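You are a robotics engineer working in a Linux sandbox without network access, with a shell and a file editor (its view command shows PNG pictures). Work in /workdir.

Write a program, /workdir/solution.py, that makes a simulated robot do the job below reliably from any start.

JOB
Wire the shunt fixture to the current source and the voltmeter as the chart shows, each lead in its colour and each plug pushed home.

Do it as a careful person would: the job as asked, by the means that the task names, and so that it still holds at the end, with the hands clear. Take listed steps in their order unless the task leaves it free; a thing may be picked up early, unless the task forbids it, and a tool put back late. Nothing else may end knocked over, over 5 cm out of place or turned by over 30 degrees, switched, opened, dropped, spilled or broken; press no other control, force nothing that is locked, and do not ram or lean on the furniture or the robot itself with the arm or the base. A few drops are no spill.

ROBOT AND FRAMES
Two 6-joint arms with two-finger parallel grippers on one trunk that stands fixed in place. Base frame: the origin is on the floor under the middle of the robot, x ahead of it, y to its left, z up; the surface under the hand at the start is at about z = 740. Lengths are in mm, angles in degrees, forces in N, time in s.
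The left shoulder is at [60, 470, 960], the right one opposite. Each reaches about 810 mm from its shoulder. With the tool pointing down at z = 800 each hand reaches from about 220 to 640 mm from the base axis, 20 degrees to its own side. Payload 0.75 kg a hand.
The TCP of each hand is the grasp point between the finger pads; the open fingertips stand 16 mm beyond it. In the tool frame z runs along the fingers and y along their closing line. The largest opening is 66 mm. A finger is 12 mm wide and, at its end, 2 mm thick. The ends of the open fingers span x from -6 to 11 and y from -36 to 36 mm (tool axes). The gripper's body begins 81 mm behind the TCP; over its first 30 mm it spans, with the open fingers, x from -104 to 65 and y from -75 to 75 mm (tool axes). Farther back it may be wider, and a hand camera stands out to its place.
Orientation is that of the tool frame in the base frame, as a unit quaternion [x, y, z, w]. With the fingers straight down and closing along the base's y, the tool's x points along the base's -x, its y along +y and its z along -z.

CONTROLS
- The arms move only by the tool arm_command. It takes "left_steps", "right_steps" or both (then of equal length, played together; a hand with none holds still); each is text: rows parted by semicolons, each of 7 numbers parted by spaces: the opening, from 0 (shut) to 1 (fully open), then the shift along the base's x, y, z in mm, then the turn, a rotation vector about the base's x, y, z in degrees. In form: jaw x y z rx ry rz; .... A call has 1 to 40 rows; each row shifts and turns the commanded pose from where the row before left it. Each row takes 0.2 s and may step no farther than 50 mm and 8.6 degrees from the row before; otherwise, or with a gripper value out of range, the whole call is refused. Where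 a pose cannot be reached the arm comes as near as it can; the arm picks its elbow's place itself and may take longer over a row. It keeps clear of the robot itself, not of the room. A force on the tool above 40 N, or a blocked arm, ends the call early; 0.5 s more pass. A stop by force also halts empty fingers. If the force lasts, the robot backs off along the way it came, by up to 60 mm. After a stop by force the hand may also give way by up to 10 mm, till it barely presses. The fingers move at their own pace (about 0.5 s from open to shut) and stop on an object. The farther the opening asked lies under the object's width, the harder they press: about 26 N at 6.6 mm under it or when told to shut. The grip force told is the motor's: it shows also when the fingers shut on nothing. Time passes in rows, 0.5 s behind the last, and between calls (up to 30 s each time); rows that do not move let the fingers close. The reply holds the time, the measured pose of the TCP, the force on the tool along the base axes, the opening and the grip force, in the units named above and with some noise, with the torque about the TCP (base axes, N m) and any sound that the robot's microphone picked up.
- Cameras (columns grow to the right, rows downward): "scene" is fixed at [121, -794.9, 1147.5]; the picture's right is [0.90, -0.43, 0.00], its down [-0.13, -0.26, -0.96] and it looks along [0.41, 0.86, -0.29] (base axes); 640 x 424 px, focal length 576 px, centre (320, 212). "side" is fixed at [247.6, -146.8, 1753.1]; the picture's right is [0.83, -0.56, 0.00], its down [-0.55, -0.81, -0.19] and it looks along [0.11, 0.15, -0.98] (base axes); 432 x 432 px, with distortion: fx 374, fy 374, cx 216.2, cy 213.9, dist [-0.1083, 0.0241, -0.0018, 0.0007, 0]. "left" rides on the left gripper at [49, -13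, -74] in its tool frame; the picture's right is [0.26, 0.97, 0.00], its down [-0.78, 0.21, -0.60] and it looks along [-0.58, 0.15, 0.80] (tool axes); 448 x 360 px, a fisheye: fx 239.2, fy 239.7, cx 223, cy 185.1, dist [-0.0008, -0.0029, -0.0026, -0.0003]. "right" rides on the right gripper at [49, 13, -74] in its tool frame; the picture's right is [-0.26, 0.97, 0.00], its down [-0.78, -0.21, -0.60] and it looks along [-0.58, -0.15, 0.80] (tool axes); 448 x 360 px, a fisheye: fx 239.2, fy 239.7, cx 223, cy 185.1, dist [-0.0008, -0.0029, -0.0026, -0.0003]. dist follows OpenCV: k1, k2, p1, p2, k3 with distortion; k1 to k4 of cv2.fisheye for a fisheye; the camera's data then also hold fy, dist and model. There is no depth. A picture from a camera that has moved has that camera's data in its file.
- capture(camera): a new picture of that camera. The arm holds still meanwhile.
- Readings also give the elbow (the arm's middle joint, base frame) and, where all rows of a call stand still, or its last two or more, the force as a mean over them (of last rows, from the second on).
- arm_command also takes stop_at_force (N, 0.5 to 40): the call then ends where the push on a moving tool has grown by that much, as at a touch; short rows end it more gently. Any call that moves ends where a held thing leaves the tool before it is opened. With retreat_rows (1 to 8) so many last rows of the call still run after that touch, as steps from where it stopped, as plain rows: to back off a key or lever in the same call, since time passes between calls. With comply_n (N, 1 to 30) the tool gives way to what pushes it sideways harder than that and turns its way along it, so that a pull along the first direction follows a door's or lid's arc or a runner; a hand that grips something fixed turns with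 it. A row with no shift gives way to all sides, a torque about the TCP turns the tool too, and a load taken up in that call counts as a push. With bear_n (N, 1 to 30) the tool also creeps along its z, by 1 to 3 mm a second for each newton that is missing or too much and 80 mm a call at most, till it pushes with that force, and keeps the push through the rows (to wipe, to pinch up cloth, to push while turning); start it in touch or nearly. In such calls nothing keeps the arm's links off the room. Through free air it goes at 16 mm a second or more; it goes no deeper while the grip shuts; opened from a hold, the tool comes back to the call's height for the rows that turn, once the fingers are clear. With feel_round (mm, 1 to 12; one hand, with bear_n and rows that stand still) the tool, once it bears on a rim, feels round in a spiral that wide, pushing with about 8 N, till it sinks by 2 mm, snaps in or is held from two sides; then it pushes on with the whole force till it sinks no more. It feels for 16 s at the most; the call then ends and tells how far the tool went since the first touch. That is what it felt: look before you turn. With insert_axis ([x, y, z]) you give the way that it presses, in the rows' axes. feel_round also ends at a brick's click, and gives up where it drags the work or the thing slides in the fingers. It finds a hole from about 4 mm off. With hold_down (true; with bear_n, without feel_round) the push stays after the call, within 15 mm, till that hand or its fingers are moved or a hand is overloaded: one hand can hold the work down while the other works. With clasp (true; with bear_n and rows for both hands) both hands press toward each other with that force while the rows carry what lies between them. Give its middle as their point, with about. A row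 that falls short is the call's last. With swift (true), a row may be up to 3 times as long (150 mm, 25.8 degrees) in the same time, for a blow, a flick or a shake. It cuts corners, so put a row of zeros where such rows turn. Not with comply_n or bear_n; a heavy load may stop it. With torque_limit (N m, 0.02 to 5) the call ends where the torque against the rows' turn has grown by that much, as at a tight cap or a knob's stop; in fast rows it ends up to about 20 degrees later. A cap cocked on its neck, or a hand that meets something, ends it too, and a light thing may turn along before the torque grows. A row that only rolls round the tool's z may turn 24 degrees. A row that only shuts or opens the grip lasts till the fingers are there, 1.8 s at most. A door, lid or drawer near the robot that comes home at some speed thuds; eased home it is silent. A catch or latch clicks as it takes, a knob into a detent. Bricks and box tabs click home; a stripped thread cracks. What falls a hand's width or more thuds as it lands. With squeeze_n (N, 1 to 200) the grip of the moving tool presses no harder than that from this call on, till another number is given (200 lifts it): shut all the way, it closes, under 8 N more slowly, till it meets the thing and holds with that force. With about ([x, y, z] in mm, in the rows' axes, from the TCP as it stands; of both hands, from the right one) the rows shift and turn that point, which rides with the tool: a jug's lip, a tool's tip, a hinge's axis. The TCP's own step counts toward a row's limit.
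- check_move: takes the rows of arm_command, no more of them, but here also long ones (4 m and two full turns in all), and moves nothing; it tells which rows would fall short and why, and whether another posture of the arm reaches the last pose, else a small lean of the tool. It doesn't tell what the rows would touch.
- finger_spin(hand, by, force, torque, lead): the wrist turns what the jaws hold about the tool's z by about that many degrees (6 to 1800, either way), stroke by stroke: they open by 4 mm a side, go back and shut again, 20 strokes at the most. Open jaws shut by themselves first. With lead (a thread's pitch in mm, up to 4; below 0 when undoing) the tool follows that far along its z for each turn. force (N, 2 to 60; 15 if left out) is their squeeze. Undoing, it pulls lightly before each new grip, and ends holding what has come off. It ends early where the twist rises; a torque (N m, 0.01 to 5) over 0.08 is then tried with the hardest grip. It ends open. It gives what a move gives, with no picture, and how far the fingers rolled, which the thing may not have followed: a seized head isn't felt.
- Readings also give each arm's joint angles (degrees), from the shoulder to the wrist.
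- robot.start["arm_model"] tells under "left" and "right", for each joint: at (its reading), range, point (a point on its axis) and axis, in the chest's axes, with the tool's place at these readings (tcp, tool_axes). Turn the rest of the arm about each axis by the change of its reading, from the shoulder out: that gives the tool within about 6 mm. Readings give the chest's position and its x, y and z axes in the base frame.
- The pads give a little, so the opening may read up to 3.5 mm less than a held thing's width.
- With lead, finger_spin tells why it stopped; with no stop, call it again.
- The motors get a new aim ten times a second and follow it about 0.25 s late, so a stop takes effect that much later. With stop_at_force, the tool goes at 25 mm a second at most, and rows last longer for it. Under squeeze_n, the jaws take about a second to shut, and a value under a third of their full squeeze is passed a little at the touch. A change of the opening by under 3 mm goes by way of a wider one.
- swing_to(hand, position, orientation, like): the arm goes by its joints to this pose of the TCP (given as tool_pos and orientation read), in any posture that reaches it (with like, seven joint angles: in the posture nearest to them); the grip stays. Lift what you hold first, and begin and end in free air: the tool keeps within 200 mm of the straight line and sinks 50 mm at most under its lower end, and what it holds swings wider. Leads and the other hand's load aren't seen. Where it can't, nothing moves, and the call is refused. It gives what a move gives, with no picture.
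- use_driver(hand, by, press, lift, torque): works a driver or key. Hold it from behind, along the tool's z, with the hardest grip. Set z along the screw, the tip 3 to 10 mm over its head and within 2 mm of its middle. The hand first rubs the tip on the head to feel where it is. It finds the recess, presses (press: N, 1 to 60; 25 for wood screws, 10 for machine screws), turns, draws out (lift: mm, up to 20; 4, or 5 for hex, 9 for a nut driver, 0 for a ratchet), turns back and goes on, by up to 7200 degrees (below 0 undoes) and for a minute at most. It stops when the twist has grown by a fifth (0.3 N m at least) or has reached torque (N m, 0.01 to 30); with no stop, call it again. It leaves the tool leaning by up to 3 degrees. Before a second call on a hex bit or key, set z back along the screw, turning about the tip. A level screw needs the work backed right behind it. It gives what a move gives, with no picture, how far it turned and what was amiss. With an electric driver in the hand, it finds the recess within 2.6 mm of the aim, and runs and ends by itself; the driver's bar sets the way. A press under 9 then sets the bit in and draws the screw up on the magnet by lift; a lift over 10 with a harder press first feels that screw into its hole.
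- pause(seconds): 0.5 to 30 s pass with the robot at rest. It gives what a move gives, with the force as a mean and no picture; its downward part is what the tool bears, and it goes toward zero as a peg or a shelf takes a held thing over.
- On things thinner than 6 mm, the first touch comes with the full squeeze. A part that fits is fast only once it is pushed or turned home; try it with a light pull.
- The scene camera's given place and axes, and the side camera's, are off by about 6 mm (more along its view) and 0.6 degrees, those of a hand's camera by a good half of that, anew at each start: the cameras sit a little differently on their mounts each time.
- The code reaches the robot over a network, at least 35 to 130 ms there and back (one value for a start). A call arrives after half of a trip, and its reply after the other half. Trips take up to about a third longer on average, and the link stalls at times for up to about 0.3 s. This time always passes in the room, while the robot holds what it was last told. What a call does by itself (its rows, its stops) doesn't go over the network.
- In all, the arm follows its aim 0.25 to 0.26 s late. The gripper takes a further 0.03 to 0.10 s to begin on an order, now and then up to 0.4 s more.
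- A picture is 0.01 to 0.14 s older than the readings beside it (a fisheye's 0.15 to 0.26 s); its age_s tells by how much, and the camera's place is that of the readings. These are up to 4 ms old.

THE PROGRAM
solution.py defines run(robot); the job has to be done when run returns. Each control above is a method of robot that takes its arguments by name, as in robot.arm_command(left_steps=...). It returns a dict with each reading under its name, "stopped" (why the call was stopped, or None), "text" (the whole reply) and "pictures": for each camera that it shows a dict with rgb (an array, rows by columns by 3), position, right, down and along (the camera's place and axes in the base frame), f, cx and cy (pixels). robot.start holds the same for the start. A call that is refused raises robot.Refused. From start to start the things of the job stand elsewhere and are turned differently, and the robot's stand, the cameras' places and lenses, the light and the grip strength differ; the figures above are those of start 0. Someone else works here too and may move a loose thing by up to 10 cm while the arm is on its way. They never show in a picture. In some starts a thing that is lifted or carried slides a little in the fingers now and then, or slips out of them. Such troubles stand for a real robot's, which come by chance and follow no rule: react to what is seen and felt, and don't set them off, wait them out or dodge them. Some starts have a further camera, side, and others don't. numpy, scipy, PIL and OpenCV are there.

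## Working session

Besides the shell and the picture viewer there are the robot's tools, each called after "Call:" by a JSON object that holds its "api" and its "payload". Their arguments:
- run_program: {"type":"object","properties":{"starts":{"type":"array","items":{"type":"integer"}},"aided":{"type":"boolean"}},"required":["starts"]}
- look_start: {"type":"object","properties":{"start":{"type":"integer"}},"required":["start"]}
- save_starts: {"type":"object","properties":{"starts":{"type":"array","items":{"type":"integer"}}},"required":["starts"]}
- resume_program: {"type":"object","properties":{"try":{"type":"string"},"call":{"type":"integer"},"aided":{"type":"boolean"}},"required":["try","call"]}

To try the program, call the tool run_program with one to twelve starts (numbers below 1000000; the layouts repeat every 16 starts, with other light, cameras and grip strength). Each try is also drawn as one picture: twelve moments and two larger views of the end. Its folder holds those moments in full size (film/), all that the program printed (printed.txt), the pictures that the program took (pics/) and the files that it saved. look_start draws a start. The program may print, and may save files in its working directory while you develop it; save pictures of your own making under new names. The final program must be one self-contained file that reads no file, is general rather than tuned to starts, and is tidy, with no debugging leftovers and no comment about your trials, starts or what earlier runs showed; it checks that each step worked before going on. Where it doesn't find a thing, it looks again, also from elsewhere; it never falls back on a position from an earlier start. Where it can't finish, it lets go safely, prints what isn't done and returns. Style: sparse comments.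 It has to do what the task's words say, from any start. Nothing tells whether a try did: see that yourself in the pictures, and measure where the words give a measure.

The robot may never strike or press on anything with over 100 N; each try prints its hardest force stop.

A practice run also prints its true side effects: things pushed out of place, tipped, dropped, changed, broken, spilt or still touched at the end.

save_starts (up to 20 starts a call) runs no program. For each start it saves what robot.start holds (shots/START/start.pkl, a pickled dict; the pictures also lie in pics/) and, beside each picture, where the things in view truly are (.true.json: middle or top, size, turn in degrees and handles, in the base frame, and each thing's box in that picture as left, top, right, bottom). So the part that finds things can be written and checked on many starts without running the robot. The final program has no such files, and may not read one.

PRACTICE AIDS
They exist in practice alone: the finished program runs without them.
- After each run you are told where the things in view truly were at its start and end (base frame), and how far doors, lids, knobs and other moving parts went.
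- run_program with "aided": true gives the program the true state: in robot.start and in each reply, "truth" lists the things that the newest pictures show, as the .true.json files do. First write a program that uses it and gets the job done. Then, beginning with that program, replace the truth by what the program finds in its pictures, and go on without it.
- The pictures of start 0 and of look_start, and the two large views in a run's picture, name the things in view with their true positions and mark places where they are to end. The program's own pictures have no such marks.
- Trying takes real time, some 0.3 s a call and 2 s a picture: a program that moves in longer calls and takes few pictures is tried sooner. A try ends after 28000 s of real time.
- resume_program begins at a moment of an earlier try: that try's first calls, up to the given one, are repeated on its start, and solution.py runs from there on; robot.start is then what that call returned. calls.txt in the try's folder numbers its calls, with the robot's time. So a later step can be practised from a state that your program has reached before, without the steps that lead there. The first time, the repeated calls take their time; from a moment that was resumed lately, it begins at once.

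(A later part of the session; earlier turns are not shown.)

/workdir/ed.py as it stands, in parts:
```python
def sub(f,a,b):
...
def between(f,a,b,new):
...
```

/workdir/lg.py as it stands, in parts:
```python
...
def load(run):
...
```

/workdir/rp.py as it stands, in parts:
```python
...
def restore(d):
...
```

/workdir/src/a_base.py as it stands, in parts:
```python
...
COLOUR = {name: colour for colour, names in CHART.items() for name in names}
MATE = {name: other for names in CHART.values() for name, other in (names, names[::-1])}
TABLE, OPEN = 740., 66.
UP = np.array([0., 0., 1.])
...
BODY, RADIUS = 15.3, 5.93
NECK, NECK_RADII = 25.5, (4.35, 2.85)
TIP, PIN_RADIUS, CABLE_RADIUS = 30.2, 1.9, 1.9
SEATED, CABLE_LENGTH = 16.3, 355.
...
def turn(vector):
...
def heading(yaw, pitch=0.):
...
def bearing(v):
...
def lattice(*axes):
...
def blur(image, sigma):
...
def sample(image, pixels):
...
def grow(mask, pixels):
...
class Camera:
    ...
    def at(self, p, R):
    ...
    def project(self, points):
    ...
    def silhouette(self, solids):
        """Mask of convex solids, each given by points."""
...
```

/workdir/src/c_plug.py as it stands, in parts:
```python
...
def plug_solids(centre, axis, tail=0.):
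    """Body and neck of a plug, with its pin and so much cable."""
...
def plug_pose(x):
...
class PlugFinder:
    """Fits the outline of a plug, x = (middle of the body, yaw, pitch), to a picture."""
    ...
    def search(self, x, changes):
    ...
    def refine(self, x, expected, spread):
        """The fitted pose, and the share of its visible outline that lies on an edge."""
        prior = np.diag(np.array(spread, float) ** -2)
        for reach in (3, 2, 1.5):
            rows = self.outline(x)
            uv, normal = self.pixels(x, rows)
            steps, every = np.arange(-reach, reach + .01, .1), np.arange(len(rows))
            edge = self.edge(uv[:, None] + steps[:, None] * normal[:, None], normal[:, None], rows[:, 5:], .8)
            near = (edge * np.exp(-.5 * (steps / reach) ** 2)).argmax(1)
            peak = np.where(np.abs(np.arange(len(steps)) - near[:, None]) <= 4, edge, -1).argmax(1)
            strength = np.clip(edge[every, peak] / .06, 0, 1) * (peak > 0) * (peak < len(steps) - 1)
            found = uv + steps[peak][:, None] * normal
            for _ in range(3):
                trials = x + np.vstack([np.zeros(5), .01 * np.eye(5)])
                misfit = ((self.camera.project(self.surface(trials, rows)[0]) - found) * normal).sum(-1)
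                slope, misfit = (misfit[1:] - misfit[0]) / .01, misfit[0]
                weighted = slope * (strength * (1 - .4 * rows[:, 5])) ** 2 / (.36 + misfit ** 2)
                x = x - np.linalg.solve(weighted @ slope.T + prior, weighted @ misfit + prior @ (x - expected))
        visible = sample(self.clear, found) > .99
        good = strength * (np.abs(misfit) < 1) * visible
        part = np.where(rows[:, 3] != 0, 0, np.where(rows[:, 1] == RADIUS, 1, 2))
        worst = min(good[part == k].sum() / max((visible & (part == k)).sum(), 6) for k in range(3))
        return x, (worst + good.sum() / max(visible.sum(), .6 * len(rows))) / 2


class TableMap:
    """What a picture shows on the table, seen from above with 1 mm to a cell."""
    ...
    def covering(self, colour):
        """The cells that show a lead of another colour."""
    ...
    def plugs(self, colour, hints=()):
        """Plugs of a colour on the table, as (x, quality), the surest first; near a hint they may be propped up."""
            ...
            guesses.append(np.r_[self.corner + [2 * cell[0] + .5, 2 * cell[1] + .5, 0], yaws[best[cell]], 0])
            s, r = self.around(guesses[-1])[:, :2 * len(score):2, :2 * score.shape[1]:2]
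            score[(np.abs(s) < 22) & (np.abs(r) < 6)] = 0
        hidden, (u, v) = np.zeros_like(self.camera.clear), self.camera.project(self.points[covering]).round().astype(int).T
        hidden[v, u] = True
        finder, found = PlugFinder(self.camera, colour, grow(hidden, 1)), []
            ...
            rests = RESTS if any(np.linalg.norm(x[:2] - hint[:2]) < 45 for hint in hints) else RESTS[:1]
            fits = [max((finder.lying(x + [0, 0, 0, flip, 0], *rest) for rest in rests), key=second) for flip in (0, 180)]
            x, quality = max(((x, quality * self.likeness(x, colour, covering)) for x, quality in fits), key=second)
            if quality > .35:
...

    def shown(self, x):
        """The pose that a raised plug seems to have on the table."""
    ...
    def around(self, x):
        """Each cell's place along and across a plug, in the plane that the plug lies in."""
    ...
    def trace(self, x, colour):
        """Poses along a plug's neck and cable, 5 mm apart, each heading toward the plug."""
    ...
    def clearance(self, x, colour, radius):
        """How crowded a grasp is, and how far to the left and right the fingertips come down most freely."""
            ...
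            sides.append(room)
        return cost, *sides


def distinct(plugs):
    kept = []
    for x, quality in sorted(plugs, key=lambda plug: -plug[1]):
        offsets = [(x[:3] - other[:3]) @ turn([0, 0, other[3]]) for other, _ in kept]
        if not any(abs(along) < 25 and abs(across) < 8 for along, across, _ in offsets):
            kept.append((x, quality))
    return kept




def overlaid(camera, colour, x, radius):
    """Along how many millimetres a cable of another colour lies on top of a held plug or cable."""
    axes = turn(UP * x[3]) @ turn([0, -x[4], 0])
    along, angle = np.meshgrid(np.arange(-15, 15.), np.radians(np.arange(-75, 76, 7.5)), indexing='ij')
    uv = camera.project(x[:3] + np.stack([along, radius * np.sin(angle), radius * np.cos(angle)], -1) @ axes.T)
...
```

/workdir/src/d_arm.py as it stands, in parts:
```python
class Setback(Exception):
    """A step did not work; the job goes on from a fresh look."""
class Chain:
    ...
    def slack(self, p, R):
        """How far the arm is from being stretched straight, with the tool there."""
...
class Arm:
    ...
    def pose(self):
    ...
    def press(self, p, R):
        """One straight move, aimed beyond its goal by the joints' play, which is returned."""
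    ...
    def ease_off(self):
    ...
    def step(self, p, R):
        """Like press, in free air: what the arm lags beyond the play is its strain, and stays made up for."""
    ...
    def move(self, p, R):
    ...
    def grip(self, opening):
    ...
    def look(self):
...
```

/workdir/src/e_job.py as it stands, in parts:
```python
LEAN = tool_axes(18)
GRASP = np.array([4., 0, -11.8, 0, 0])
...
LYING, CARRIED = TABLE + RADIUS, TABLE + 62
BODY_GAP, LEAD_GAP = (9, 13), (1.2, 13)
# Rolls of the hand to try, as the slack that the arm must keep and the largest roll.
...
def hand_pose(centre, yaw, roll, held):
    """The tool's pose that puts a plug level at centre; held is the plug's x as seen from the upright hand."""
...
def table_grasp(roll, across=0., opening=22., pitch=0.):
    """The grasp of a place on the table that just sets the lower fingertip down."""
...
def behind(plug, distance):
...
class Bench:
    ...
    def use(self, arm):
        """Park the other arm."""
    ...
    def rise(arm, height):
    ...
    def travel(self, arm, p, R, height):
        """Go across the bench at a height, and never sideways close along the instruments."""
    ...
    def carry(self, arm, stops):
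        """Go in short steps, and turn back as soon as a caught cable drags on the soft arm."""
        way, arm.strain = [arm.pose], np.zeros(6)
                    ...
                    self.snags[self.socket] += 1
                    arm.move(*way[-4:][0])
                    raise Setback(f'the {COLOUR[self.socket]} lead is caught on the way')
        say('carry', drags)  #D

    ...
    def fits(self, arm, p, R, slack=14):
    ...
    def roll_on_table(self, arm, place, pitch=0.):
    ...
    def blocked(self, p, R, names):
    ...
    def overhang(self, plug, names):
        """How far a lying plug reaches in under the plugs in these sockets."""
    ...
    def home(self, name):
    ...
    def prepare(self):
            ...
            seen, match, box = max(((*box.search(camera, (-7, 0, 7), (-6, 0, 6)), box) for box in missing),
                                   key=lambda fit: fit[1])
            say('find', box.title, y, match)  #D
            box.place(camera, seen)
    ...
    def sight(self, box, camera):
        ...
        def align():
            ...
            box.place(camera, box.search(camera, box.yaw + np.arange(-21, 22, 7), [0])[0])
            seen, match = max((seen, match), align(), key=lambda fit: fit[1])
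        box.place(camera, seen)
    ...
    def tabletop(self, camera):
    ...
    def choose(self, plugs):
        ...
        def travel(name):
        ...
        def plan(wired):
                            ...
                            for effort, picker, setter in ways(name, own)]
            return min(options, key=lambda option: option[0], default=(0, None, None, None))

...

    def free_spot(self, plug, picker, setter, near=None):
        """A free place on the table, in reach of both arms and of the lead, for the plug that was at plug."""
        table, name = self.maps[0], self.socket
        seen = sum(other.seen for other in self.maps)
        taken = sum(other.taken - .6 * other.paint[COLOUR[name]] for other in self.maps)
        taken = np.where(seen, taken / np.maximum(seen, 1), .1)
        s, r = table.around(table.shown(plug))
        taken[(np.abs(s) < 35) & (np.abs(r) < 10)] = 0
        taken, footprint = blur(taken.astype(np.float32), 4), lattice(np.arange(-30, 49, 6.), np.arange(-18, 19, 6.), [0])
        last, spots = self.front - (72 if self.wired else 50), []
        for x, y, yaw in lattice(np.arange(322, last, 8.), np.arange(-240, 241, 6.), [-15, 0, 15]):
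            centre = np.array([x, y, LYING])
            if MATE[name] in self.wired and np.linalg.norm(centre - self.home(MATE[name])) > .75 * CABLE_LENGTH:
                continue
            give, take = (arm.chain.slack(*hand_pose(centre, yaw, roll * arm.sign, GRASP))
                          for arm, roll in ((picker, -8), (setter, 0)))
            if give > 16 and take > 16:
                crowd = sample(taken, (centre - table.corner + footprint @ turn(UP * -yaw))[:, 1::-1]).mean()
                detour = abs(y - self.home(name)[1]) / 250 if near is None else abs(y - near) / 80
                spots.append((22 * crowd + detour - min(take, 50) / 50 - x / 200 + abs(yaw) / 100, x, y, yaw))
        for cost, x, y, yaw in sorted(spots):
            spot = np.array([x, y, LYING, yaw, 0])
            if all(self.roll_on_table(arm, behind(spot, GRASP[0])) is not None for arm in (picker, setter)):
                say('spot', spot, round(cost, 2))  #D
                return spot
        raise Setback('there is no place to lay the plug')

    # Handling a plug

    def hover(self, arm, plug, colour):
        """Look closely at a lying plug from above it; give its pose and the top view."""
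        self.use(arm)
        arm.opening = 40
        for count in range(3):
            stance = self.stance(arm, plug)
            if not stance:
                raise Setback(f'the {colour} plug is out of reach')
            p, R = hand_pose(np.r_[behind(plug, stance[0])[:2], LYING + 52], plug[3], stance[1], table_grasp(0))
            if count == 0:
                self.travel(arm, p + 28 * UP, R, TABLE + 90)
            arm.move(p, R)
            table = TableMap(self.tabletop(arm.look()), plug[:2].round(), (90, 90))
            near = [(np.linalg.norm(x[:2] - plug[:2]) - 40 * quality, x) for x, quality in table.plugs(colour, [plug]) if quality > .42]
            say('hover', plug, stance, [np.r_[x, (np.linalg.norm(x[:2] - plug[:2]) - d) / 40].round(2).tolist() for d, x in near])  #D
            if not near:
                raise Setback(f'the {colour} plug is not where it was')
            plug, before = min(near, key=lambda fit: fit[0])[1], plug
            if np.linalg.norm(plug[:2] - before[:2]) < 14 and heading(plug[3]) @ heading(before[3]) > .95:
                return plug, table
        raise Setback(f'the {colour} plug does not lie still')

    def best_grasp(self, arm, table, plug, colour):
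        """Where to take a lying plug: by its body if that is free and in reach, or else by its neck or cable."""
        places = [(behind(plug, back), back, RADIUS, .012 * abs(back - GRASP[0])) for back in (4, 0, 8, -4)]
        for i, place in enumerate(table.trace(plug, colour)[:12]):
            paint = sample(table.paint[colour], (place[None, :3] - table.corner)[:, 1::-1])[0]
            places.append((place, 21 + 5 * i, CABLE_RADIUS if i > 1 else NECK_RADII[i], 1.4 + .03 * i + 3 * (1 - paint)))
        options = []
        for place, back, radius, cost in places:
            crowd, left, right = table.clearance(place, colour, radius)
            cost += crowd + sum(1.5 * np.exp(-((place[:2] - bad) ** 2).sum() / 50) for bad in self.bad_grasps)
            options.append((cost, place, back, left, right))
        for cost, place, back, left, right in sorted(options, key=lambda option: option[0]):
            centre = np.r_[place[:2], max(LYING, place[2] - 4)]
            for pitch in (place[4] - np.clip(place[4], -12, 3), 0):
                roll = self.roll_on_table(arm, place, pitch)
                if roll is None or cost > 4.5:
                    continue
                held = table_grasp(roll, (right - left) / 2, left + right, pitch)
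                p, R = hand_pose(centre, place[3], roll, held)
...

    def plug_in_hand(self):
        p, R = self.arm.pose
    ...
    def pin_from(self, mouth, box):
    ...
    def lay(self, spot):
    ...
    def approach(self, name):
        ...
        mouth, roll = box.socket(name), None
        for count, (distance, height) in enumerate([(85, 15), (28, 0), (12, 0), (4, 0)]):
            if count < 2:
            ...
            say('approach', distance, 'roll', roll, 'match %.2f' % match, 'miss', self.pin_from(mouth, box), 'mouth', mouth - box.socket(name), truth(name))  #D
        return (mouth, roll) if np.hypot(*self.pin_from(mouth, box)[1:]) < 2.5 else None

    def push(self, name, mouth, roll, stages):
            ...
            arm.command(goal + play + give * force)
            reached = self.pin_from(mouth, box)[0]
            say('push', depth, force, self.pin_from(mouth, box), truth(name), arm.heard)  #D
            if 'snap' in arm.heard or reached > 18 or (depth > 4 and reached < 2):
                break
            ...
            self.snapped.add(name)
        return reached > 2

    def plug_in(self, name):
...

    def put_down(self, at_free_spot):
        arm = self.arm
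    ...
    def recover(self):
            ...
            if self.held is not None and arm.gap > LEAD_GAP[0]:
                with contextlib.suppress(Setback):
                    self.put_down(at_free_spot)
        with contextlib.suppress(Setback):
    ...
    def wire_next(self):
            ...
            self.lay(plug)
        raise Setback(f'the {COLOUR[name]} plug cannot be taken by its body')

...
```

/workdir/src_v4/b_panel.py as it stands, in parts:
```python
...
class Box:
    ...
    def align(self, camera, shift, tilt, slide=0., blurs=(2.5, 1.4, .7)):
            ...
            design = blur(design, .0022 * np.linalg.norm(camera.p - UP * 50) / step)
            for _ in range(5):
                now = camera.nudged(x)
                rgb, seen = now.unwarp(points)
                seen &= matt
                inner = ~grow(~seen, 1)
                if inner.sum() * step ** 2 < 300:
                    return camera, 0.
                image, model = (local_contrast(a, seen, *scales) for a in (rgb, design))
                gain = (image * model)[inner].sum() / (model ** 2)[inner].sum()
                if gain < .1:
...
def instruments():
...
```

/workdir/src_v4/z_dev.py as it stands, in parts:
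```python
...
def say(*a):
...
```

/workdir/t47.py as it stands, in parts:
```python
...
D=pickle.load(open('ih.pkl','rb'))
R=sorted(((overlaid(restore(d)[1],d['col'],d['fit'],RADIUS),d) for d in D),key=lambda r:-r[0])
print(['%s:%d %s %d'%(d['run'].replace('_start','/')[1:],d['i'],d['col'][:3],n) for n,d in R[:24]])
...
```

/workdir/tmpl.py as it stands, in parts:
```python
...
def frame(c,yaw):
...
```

View /workdir/v/a.png

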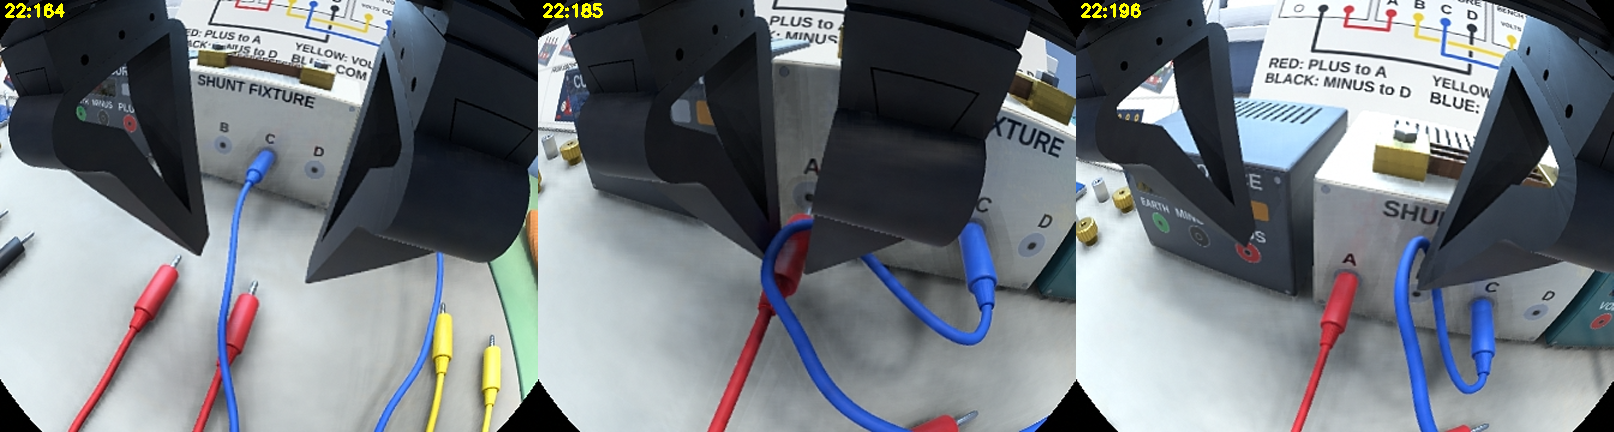

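```bash
cd /workdir; cp -r src src_v5; cat > e8.py <<'E'
from ed import *
f='c_plug.py'
sub(f,'''        return cost, *sides

''','''        return cost, *sides

    def landing(self, x, colour):
        """How far to the left of a plug the shut fingers get in beside a cable that lies on it; None if none does."""
        s, r = self.around(x)
        across = r[self.covering(colour) & (np.abs(s) < 13) & (np.abs(r) < 10)]
        return min((0, -5, 5), key=lambda aside: (np.abs(across - aside) < 4).sum()) if len(across) > 15 else None

''')
between(f,'''


def overlaid(''',None,'''
def overlaid(camera, colour, x):
    """Along how many millimetres a cable of another colour lies on top of a held plug."""
    along, angle = np.meshgrid(np.arange(-15, 15.), np.radians(np.arange(-75, 76, 7.5)), indexing='ij')
    top = np.stack([along, RADIUS * np.sin(angle), RADIUS * np.cos(angle)], -1)
    uv = camera.project(x[:3] + top @ (turn(UP * x[3]) @ turn([0, -x[4], 0])).T)
    red, green, blue = rgb = np.array([sample(plane, uv) for plane in blur(camera.rgb, .8).transpose(2, 0, 1)])
    bright = rgb.max(0) + .04
    rim = grow(~(camera.silhouette(plug_solids(*plug_pose(x))[:1]) & camera.clear), 2)
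    shows = {'red': red - np.maximum(green, blue) > .35 * bright,
             'blue': np.minimum(blue - red, 1.5 * (blue - green)) > .48 * bright,
             'yellow': np.minimum(green - blue, 1.5 * (green - .62 * red)) > .25 * bright,
             'black': (np.ptp(rgb, axis=0) < .38 * bright) & (bright < .36) & (sample(rim * 1., uv) == 0)}
    return max((cells.sum(1) > 1).sum() for other, cells in shows.items() if other != colour)


''')
sub(f,"sorted(plugs, key=lambda plug: -plug[1])","sorted(plugs, key=second, reverse=True)")
f='e_job.py'
sub(f,"BODY_GAP, LEAD_GAP = (9, 13), (1.2, 13)","BODY_GAP, LEAD_GAP, CABLE_GAP = (9, 13), (1.2, 13), (1.2, 4.5)")
sub(f,'''                    arm.move(*way[-4:][0])
''','''                    for pose in way[-2::-1]:
                        arm.step(*pose)
''')
sub(f,'''"""Go in short steps, and turn back as soon as a caught cable drags on the soft arm."""''','''"""Go in short steps, and all the way back if a caught cable drags on the soft arm."""''')
between(f,'''    def free_spot(''','''    # Handling a plug''','''    def free_spot(self, plug, picker, setter, near=None):
        """A free place on the table, in reach of both arms and of the lead, for the plug that was at plug."""
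        table, name = self.maps[0], self.socket
        s, r = table.around(table.shown(plug))
        own = np.where((np.abs(s) < 35) & (np.abs(r) < 10), 1, .6)
        seen = sum(other.seen for other in self.maps)
        taken = sum(other.taken - own * other.paint[COLOUR[name]] for other in self.maps)
        taken = blur(np.where(seen, taken / np.maximum(seen, 1), .1).astype(np.float32), 4)
        footprint, spots = lattice(np.arange(-30, 49, 6.), np.arange(-18, 19, 6.), [0]), []
        facing = 0 if near is None else np.clip(near[3], -30, 30)
        for x, y, yaw in lattice(np.arange(322, self.front - (72 if self.wired else 50), 8.), np.arange(-240, 241, 6.),
                                 facing + np.array([-15, 0, 15])):
            centre = np.array([x, y, LYING])
            if MATE[name] in self.wired and np.linalg.norm(centre - self.home(MATE[name])) > .75 * CABLE_LENGTH:
                continue
            give, take = (arm.chain.slack(*hand_pose(centre, yaw, roll * arm.sign, GRASP))
                          for arm, roll in ((picker, -8), (setter, 0)))
            if give > 16 and take > 16:
                crowd = sample(taken, (centre - table.corner + footprint @ turn(UP * -yaw))[:, 1::-1]).mean()
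                detour = abs(y - self.home(name)[1]) / 250 if near is None else np.hypot((x - near[0]) / 2, y - near[1]) / 22
                spots.append((22 * crowd + detour - min(take, 50) / 50 - x / 200 + abs(yaw - facing) / 100, x, y, yaw))
        for cost, x, y, yaw in sorted(spots):
            spot = np.array([x, y, LYING, yaw, 0])
            if all(self.roll_on_table(arm, behind(spot, GRASP[0])) is not None for arm in (picker, setter)):
                say('spot', spot, round(cost, 2), near)  #D
                return spot
        raise Setback('there is no place to lay the plug')

''')
between(f,'''    def hover(''','''    def plug_in_hand(''','''    def hover(self, arm, plug, colour):
        """Look closely at a lying plug from above it, if need be from either side too; give its pose and the top view."""
        self.use(arm)
        arm.opening, askew = 40, [0, 35, -35]
        for count in range(5):
            view = plug + [0, 0, 0, askew[0], 0]
            stance, near = self.stance(arm, view), []
            if stance:
                p, R = hand_pose(np.r_[behind(view, stance[0])[:2], LYING + 52], view[3], stance[1], table_grasp(0))
                if count == 0:
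                    self.travel(arm, p + 28 * UP, R, TABLE + 90)
                arm.move(p, R)
                table = TableMap(self.tabletop(arm.look()), plug[:2].round(), (90, 90))
                near = [(np.linalg.norm(x[:2] - plug[:2]) - 40 * quality, x)
                        for x, quality in table.plugs(colour, [plug]) if quality > .42]
                say('hover', view, stance, [np.r_[x, (np.linalg.norm(x[:2] - plug[:2]) - d) / 40].round(2).tolist() for d, x in near])  #D
            elif not askew[0]:
                raise Setback(f'the {colour} plug is out of reach')
            if near:
                plug, before = min(near, key=first)[1], plug
                if np.linalg.norm(plug[:2] - before[:2]) < 14 and heading(plug[3]) @ heading(before[3]) > .95:
                    return plug, table
            elif not (askew := askew[1:]):
                break
        raise Setback(f'the {colour} plug is not where it was')

    def best_grasp(self, arm, table, plug, colour):
        """Where and how to take a lying plug: by its body if that is free and in reach, or else by its neck or cable."""
        places = [(behind(plug, back), back, RADIUS, .012 * abs(back - GRASP[0])) for back in (4, 0, 8, -4)]
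        for i, place in enumerate(table.trace(plug, colour)[:12]):
            paint = sample(table.paint[colour], (place[None, :3] - table.corner)[:, 1::-1])[0]
            places.append((place, 21 + 5 * i, CABLE_RADIUS if i > 1 else NECK_RADII[i], 2 + .05 * i + 3 * (1 - paint)))
        options = []
        for place, back, radius, cost in places:
            crowd, left, right = table.clearance(place, colour, radius)
            cost += crowd + sum(1.5 * np.exp(-((place[:2] - bad) ** 2).sum() / 50) for bad in self.bad_grasps)
            options.append((cost, place, back, radius, left, right))
        for cost, place, back, radius, left, right in sorted(options, key=first):
            centre = np.r_[place[:2], max(LYING, place[2] - 4)]
            for pitch in (place[4] - np.clip(place[4], -12, 3), 0):
                roll = self.roll_on_table(arm, place, pitch)
                if roll is None or cost > 5:
                    continue
                across, raised = (right - left) / 2, place[2] - centre[2]
                held = table_grasp(roll, across, left + right, pitch)
                p, R = hand_pose(centre, place[3], roll, held)
                if not self.blocked(p, R, self.wired):
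                    landing = table.landing(place, colour)
                    say('grasp', 'cost %.2f' % cost, 'back', back, 'roll', roll, 'room %.1f %.1f' % (left, right), 'pitch %.0f' % pitch, 'landing', landing)  #D
                    wedge = () if landing is None else (across + landing, RADIUS + radius + max(raised, 0))
                    widths = BODY_GAP if back < BODY else LEAD_GAP if back < NECK + 8 else CABLE_GAP
                    return place, np.r_[back, 0, held[2] + raised, 0, place[4] - pitch], (p, R, left + right, widths, *wedge)
        raise Setback(f'the fingers cannot get at the {colour} plug')

    @staticmethod
    def grasp(arm, p, R, opening, widths, aside=0., low=17.):
        """Come down with the fingers shut, so that they part the cables overhead; then open them and take hold."""
        arm.grip(1)
        for height in sorted({42, 28, 17, low}, reverse=True):
            arm.step(p + R @ LEAN.T @ [-height / 2, aside, height], R)
        say('over', arm.pose[0] - p - R @ LEAN.T @ [-low / 2, aside, low])  #D
        arm.grip(opening)
        if abs(aside) > 1:
            arm.step(p + R @ LEAN.T @ [-low / 2, 0, low], R)
        arm.press(p - .7 * UP, R)
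        high = arm.pose[0][2] - p[2]
        if high > 1.5:
            arm.press(p - (.7 + min(high, 4)) * UP, R)
        high = arm.pose[0][2] - p[2]
        say('down', arm.pose[0] - p, arm.gap)  #D
        arm.ease_off()
        if high > 3.5:
            raise Setback('something lies in the way of the fingers')
        arm.grip(0)
        say('grip', arm.pose[0] - p, arm.gap)  #D
        if not widths[0] < arm.gap < widths[1]:
            raise Setback('the fingers did not close on the lead alone')

    def pick(self, arm, plug, colour):
        """Draw a plug out from under what lies over it and lift it; tell whether it is held by its body, and alone."""
        plug, table = self.hover(arm, plug, colour)
        place, held, grasp = self.best_grasp(arm, table, plug, colour)
        self.bad_grasps.append(place[:2])
        self.grasp(arm, *grasp)
        self.held, (p, R) = held, grasp[:2]
        draw = np.r_[-min(TIP + held[0] + 6, 60) * heading(place[3]), 0, 0]
        draw[0] -= self.overhang(plug + draw, self.wired)
        for end in (p + share * draw[:3] + 6 * UP for share in (1, .5)):
            if self.fits(arm, end, R, 8) and not self.blocked(end, R, self.wired):
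                self.carry(arm, [(p + 3 * UP, R), (end, R)])
                break
        else:  #D
            say('NOSLIDE')  #D
        self.rise(arm, CARRIED - held[2])
        if arm.gap < LEAD_GAP[0]:
            raise Setback(f'the {colour} lead slipped out')
        if held[0] < BODY:
            cover = overlaid(self.inspect(arm.look(), colour, fresh=True), colour, self.held)
            say('cover', cover, 'TRAPPED' * int(cover > 11))  #D
            if cover > 11 and self.attempts[self.socket] < 3:
                return False
        self.bad_grasps.pop()
        return held[0] < BODY

    def inspect(self, camera, colour, fresh):
        """Bring the plug's place between the fingers up to date; give the camera in the upright hand's frame."""
        arm = self.arm
        if not BODY_GAP[0] < arm.gap < BODY_GAP[1]:
            raise Setback(f'the {colour} plug slipped')
        finder = PlugFinder(camera.at(LEAN @ arm.mount.p, LEAN @ arm.mount.R), colour)
        expected = self.held * [1, 0, 1, 0, 1]
        held, quality = (expected, 0.) if fresh else finder.refine(self.held, expected, (1.5, .5, .7, 1.5, 2))
        say('held', held, round(quality, 2))  #D
        if fresh or quality < .75 * self.outline:
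            changes = lattice(np.arange(-8, 8.1), [-.7, 0, .7], np.arange(-2, 2.1), [0], np.arange(-15, 15.1, 3))
            other, self.outline = finder.refine(finder.search(expected, changes), expected, (4, .5, .9, 1.5, 6))
            say('held fresh', other, round(self.outline, 2))  #D
            if self.outline > quality + .1:
                held, quality = other, self.outline
        if quality > .3:
            self.held = held
        elif fresh or quality < .12:
            raise Setback(f'the {colour} plug cannot be made out in the hand')
        return finder.camera

''')
sub(f,"enumerate([(85, 15), (28, 0), (12, 0), (4, 0)]):","enumerate([(85, 15), (28, 0), (12, 0), (4, 0), (4, 0), (4, 0)]):")
sub(f,'''        return (mouth, roll) if np.hypot(*self.pin_from(mouth, box)[1:]) < 2.5 else None
''','''            if count > 2 and np.hypot(*self.pin_from(mouth, box)[1:]) < 2.5:
                return mouth, roll
        return None
''')
sub(f,"            reached = self.pin_from(mouth, box)[0]\n","            reached, *aside = self.pin_from(mouth, box)\n            missed = depth > 4 and (reached < 5 or np.hypot(*aside) > 5)\n")
sub(f,"if 'snap' in arm.heard or reached > 18 or (depth > 4 and reached < 2):","if 'snap' in arm.heard or reached > 18 or missed:")
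sub(f,"        return reached > 2\n","        return name in self.snapped or not missed\n")
between(f,'''    def put_down(''','''        with contextlib.suppress(Setback):
            if arm.opening < 40''','''    def put_down(self, plug=None, at_free_spot=True):
        """Lay what is held close to where it is, and tell the place; plug is where it lay."""
        arm = self.arm
        p, R = arm.pose
        if p[0] > self.front - 70:
            arm.move(np.r_[self.front - 80, p[1:]], R)
        centre, axis = self.plug_in_hand()
        spot = np.r_[centre[:2], LYING, bearing(axis), 0]
        if at_free_spot:
            spot = self.free_spot(spot if plug is None else plug, arm, arm, spot)
        self.lay(spot)
        return spot

    def recover(self):
        """Lay down what is in the hand, then lift the hand and draw it back from the instruments."""
        arm = self.arm
        for at_free_spot in (True, False):
            if self.held is not None and arm.gap > LEAD_GAP[0] and arm.pose[0][2] > TABLE + 32:
                with contextlib.suppress(Setback):
                    self.put_down(at_free_spot=at_free_spot)
''')
between(f,'''        for _ in range(3):
            if self.pick(''','''        raise Setback(f'the {COLOUR[name]} plug cannot be taken''','''        for _ in range(5):
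            if not self.pick(picker, plug, COLOUR[name]):
                plug = self.put_down(plug)
            elif picker is setter:
                return self.plug_in(name)
            else:
                plug, picker = self.free_spot(plug, picker, setter), setter
                self.lay(plug)
''')
sub(f,"plug cannot be taken by its body')","plug cannot be got free')")
sub(f,"key=lambda fit: fit[1])\n            say('find'","key=second)\n            say('find'")
sub(f,"align(), key=lambda fit: fit[1])","align(), key=second)")
sub(f,"key=lambda option: option[0], default","key=first, default")
E
python3 e8.py && python3 build.py && sed -i "s/d\['fit'\],RADIUS)/d['fit'])/" t47.py && python3 t47.py | head -1; grep -n "def distinct" -A12 src/c_plug.py
```

```text
1564 lines
['10/4:115 blu 30', '12/20:324 red 30', '12/20:334 red 30', '12/20:344 red 30', '13/22:179 red 27', '10/6:350 red 22', '10/6:361 red 22', '10/6:372 red 22', '12/23:283 blu 9', '13/9:254 red 3', '09/0:80 bla 0', '09/0:164 red 0', '09/0:228 bla 0', '09/0:260 blu 0', '10/0:75 red 0', '10/0:135 bla 0', '10/0:175 blu 0', '10/0:212 bla 0', '10/0:246 red 0', '10/0:283 yel 0', '10/0:320 yel 0', '10/1:74 red 0', '10/1:129 bla 0', '10/1:164 red 0']
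240:def distinct(plugs):
241-    kept = []
242-    for x, quality in sorted(plugs, key=second, reverse=True):
243-        offsets = [(x[:3] - other[:3]) @ turn([0, 0, other[3]]) for other, _ in kept]
244-        if not any(abs(along) < 25 and abs(across) < 8 for along, across, _ in offsets):
245-            kept.append((x, quality))
246-    return kept
247-
248-
249-def overlaid(camera, colour, x):
250-    """Along how many millimetres a cable of another colour lies on top of a held plug."""
251-    along, angle = np.meshgrid(np.arange(-15, 15.), np.radians(np.arange(-75, 76, 7.5)), indexing='ij')
252-    top = np.stack([along, RADIUS * np.sin(angle), RADIUS * np.cos(angle)], -1)
```

```bash
cd /workdir; cat > t49.py <<'E'
from rp import *
D=pickle.load(open('ih.pkl','rb'))[::2]
R=[]
for d in D:
    c=restore(d)[1];f=PlugFinder(c,d['col']);e=d['prior']*[1,0,1,0,1]
    ch=lattice(np.arange(-8, 8.1), [-.7, 0, .7], np.arange(-2, 2.1), [0], np.arange(-15, 15.1, 3))
    x,q=f.refine(f.search(e,ch),e,(4,.5,.9,1.5,6))
    R.append(np.r_[x-d['fit'],q,d['q']])
    if np.abs(x-d['fit'])[:3].max()>1 or q<d['q']-.12: print(d['run'],d['i'],d['col'],e,d['fit'],x,round(q,2),d['q'])
R=np.array(R);print(len(R),R.mean(0),R.std(0))
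E
time python3 t49.py
```

```text
009_start0 80 black [  4.    0.  -11.8   0.    0. ] [  5.25  -0.19 -12.29  -0.31  -1.43] [  4.21  -0.01 -11.5   -0.12  -0.44] 0.86 0.8067225542935459
009_start0 228 black [  4.    0.  -11.8   0.    0. ] [  9.52   0.52 -14.1    0.25   2.75] [  7.56   0.1  -12.43   0.19   2.56] 0.82 0.8634798743508079
010_start6 361 red [  4.    0.  -11.8   0.    0. ] [ -3.67   0.22 -14.93  -1.12   1.63] [ -4.54  -0.02 -13.83  -0.75  -0.46] 0.88 0.84
011_start3 359 red [  4.    0.  -11.8   0.    0. ] [  6.93   0.08 -13.82  -0.03  -0.63] [  5.44   0.3  -12.44  -0.25  -2.77] 0.77 0.76
011_start7 439 red [  4.    0.  -11.8   0.    0. ] [  4.68  -0.02 -14.19   0.11  -0.81] [  3.69   0.17 -13.07  -0.01  -2.27] 0.75 0.72
013_start24 156 yellow [  4.     0.   -10.33   0.    -1.88] [  5.27  -0.2  -12.8   -0.54   0.85] [  4.18   0.07 -11.71  -0.63  -0.95] 0.74 0.86
137 [-0.13 -0.    0.14 -0.01 -0.17  0.76  0.76] [0.38 0.09 0.37 0.09 0.54 0.08 0.08]
real	0m29.960s
user	0m29.726s
sys	0m0.415s
```

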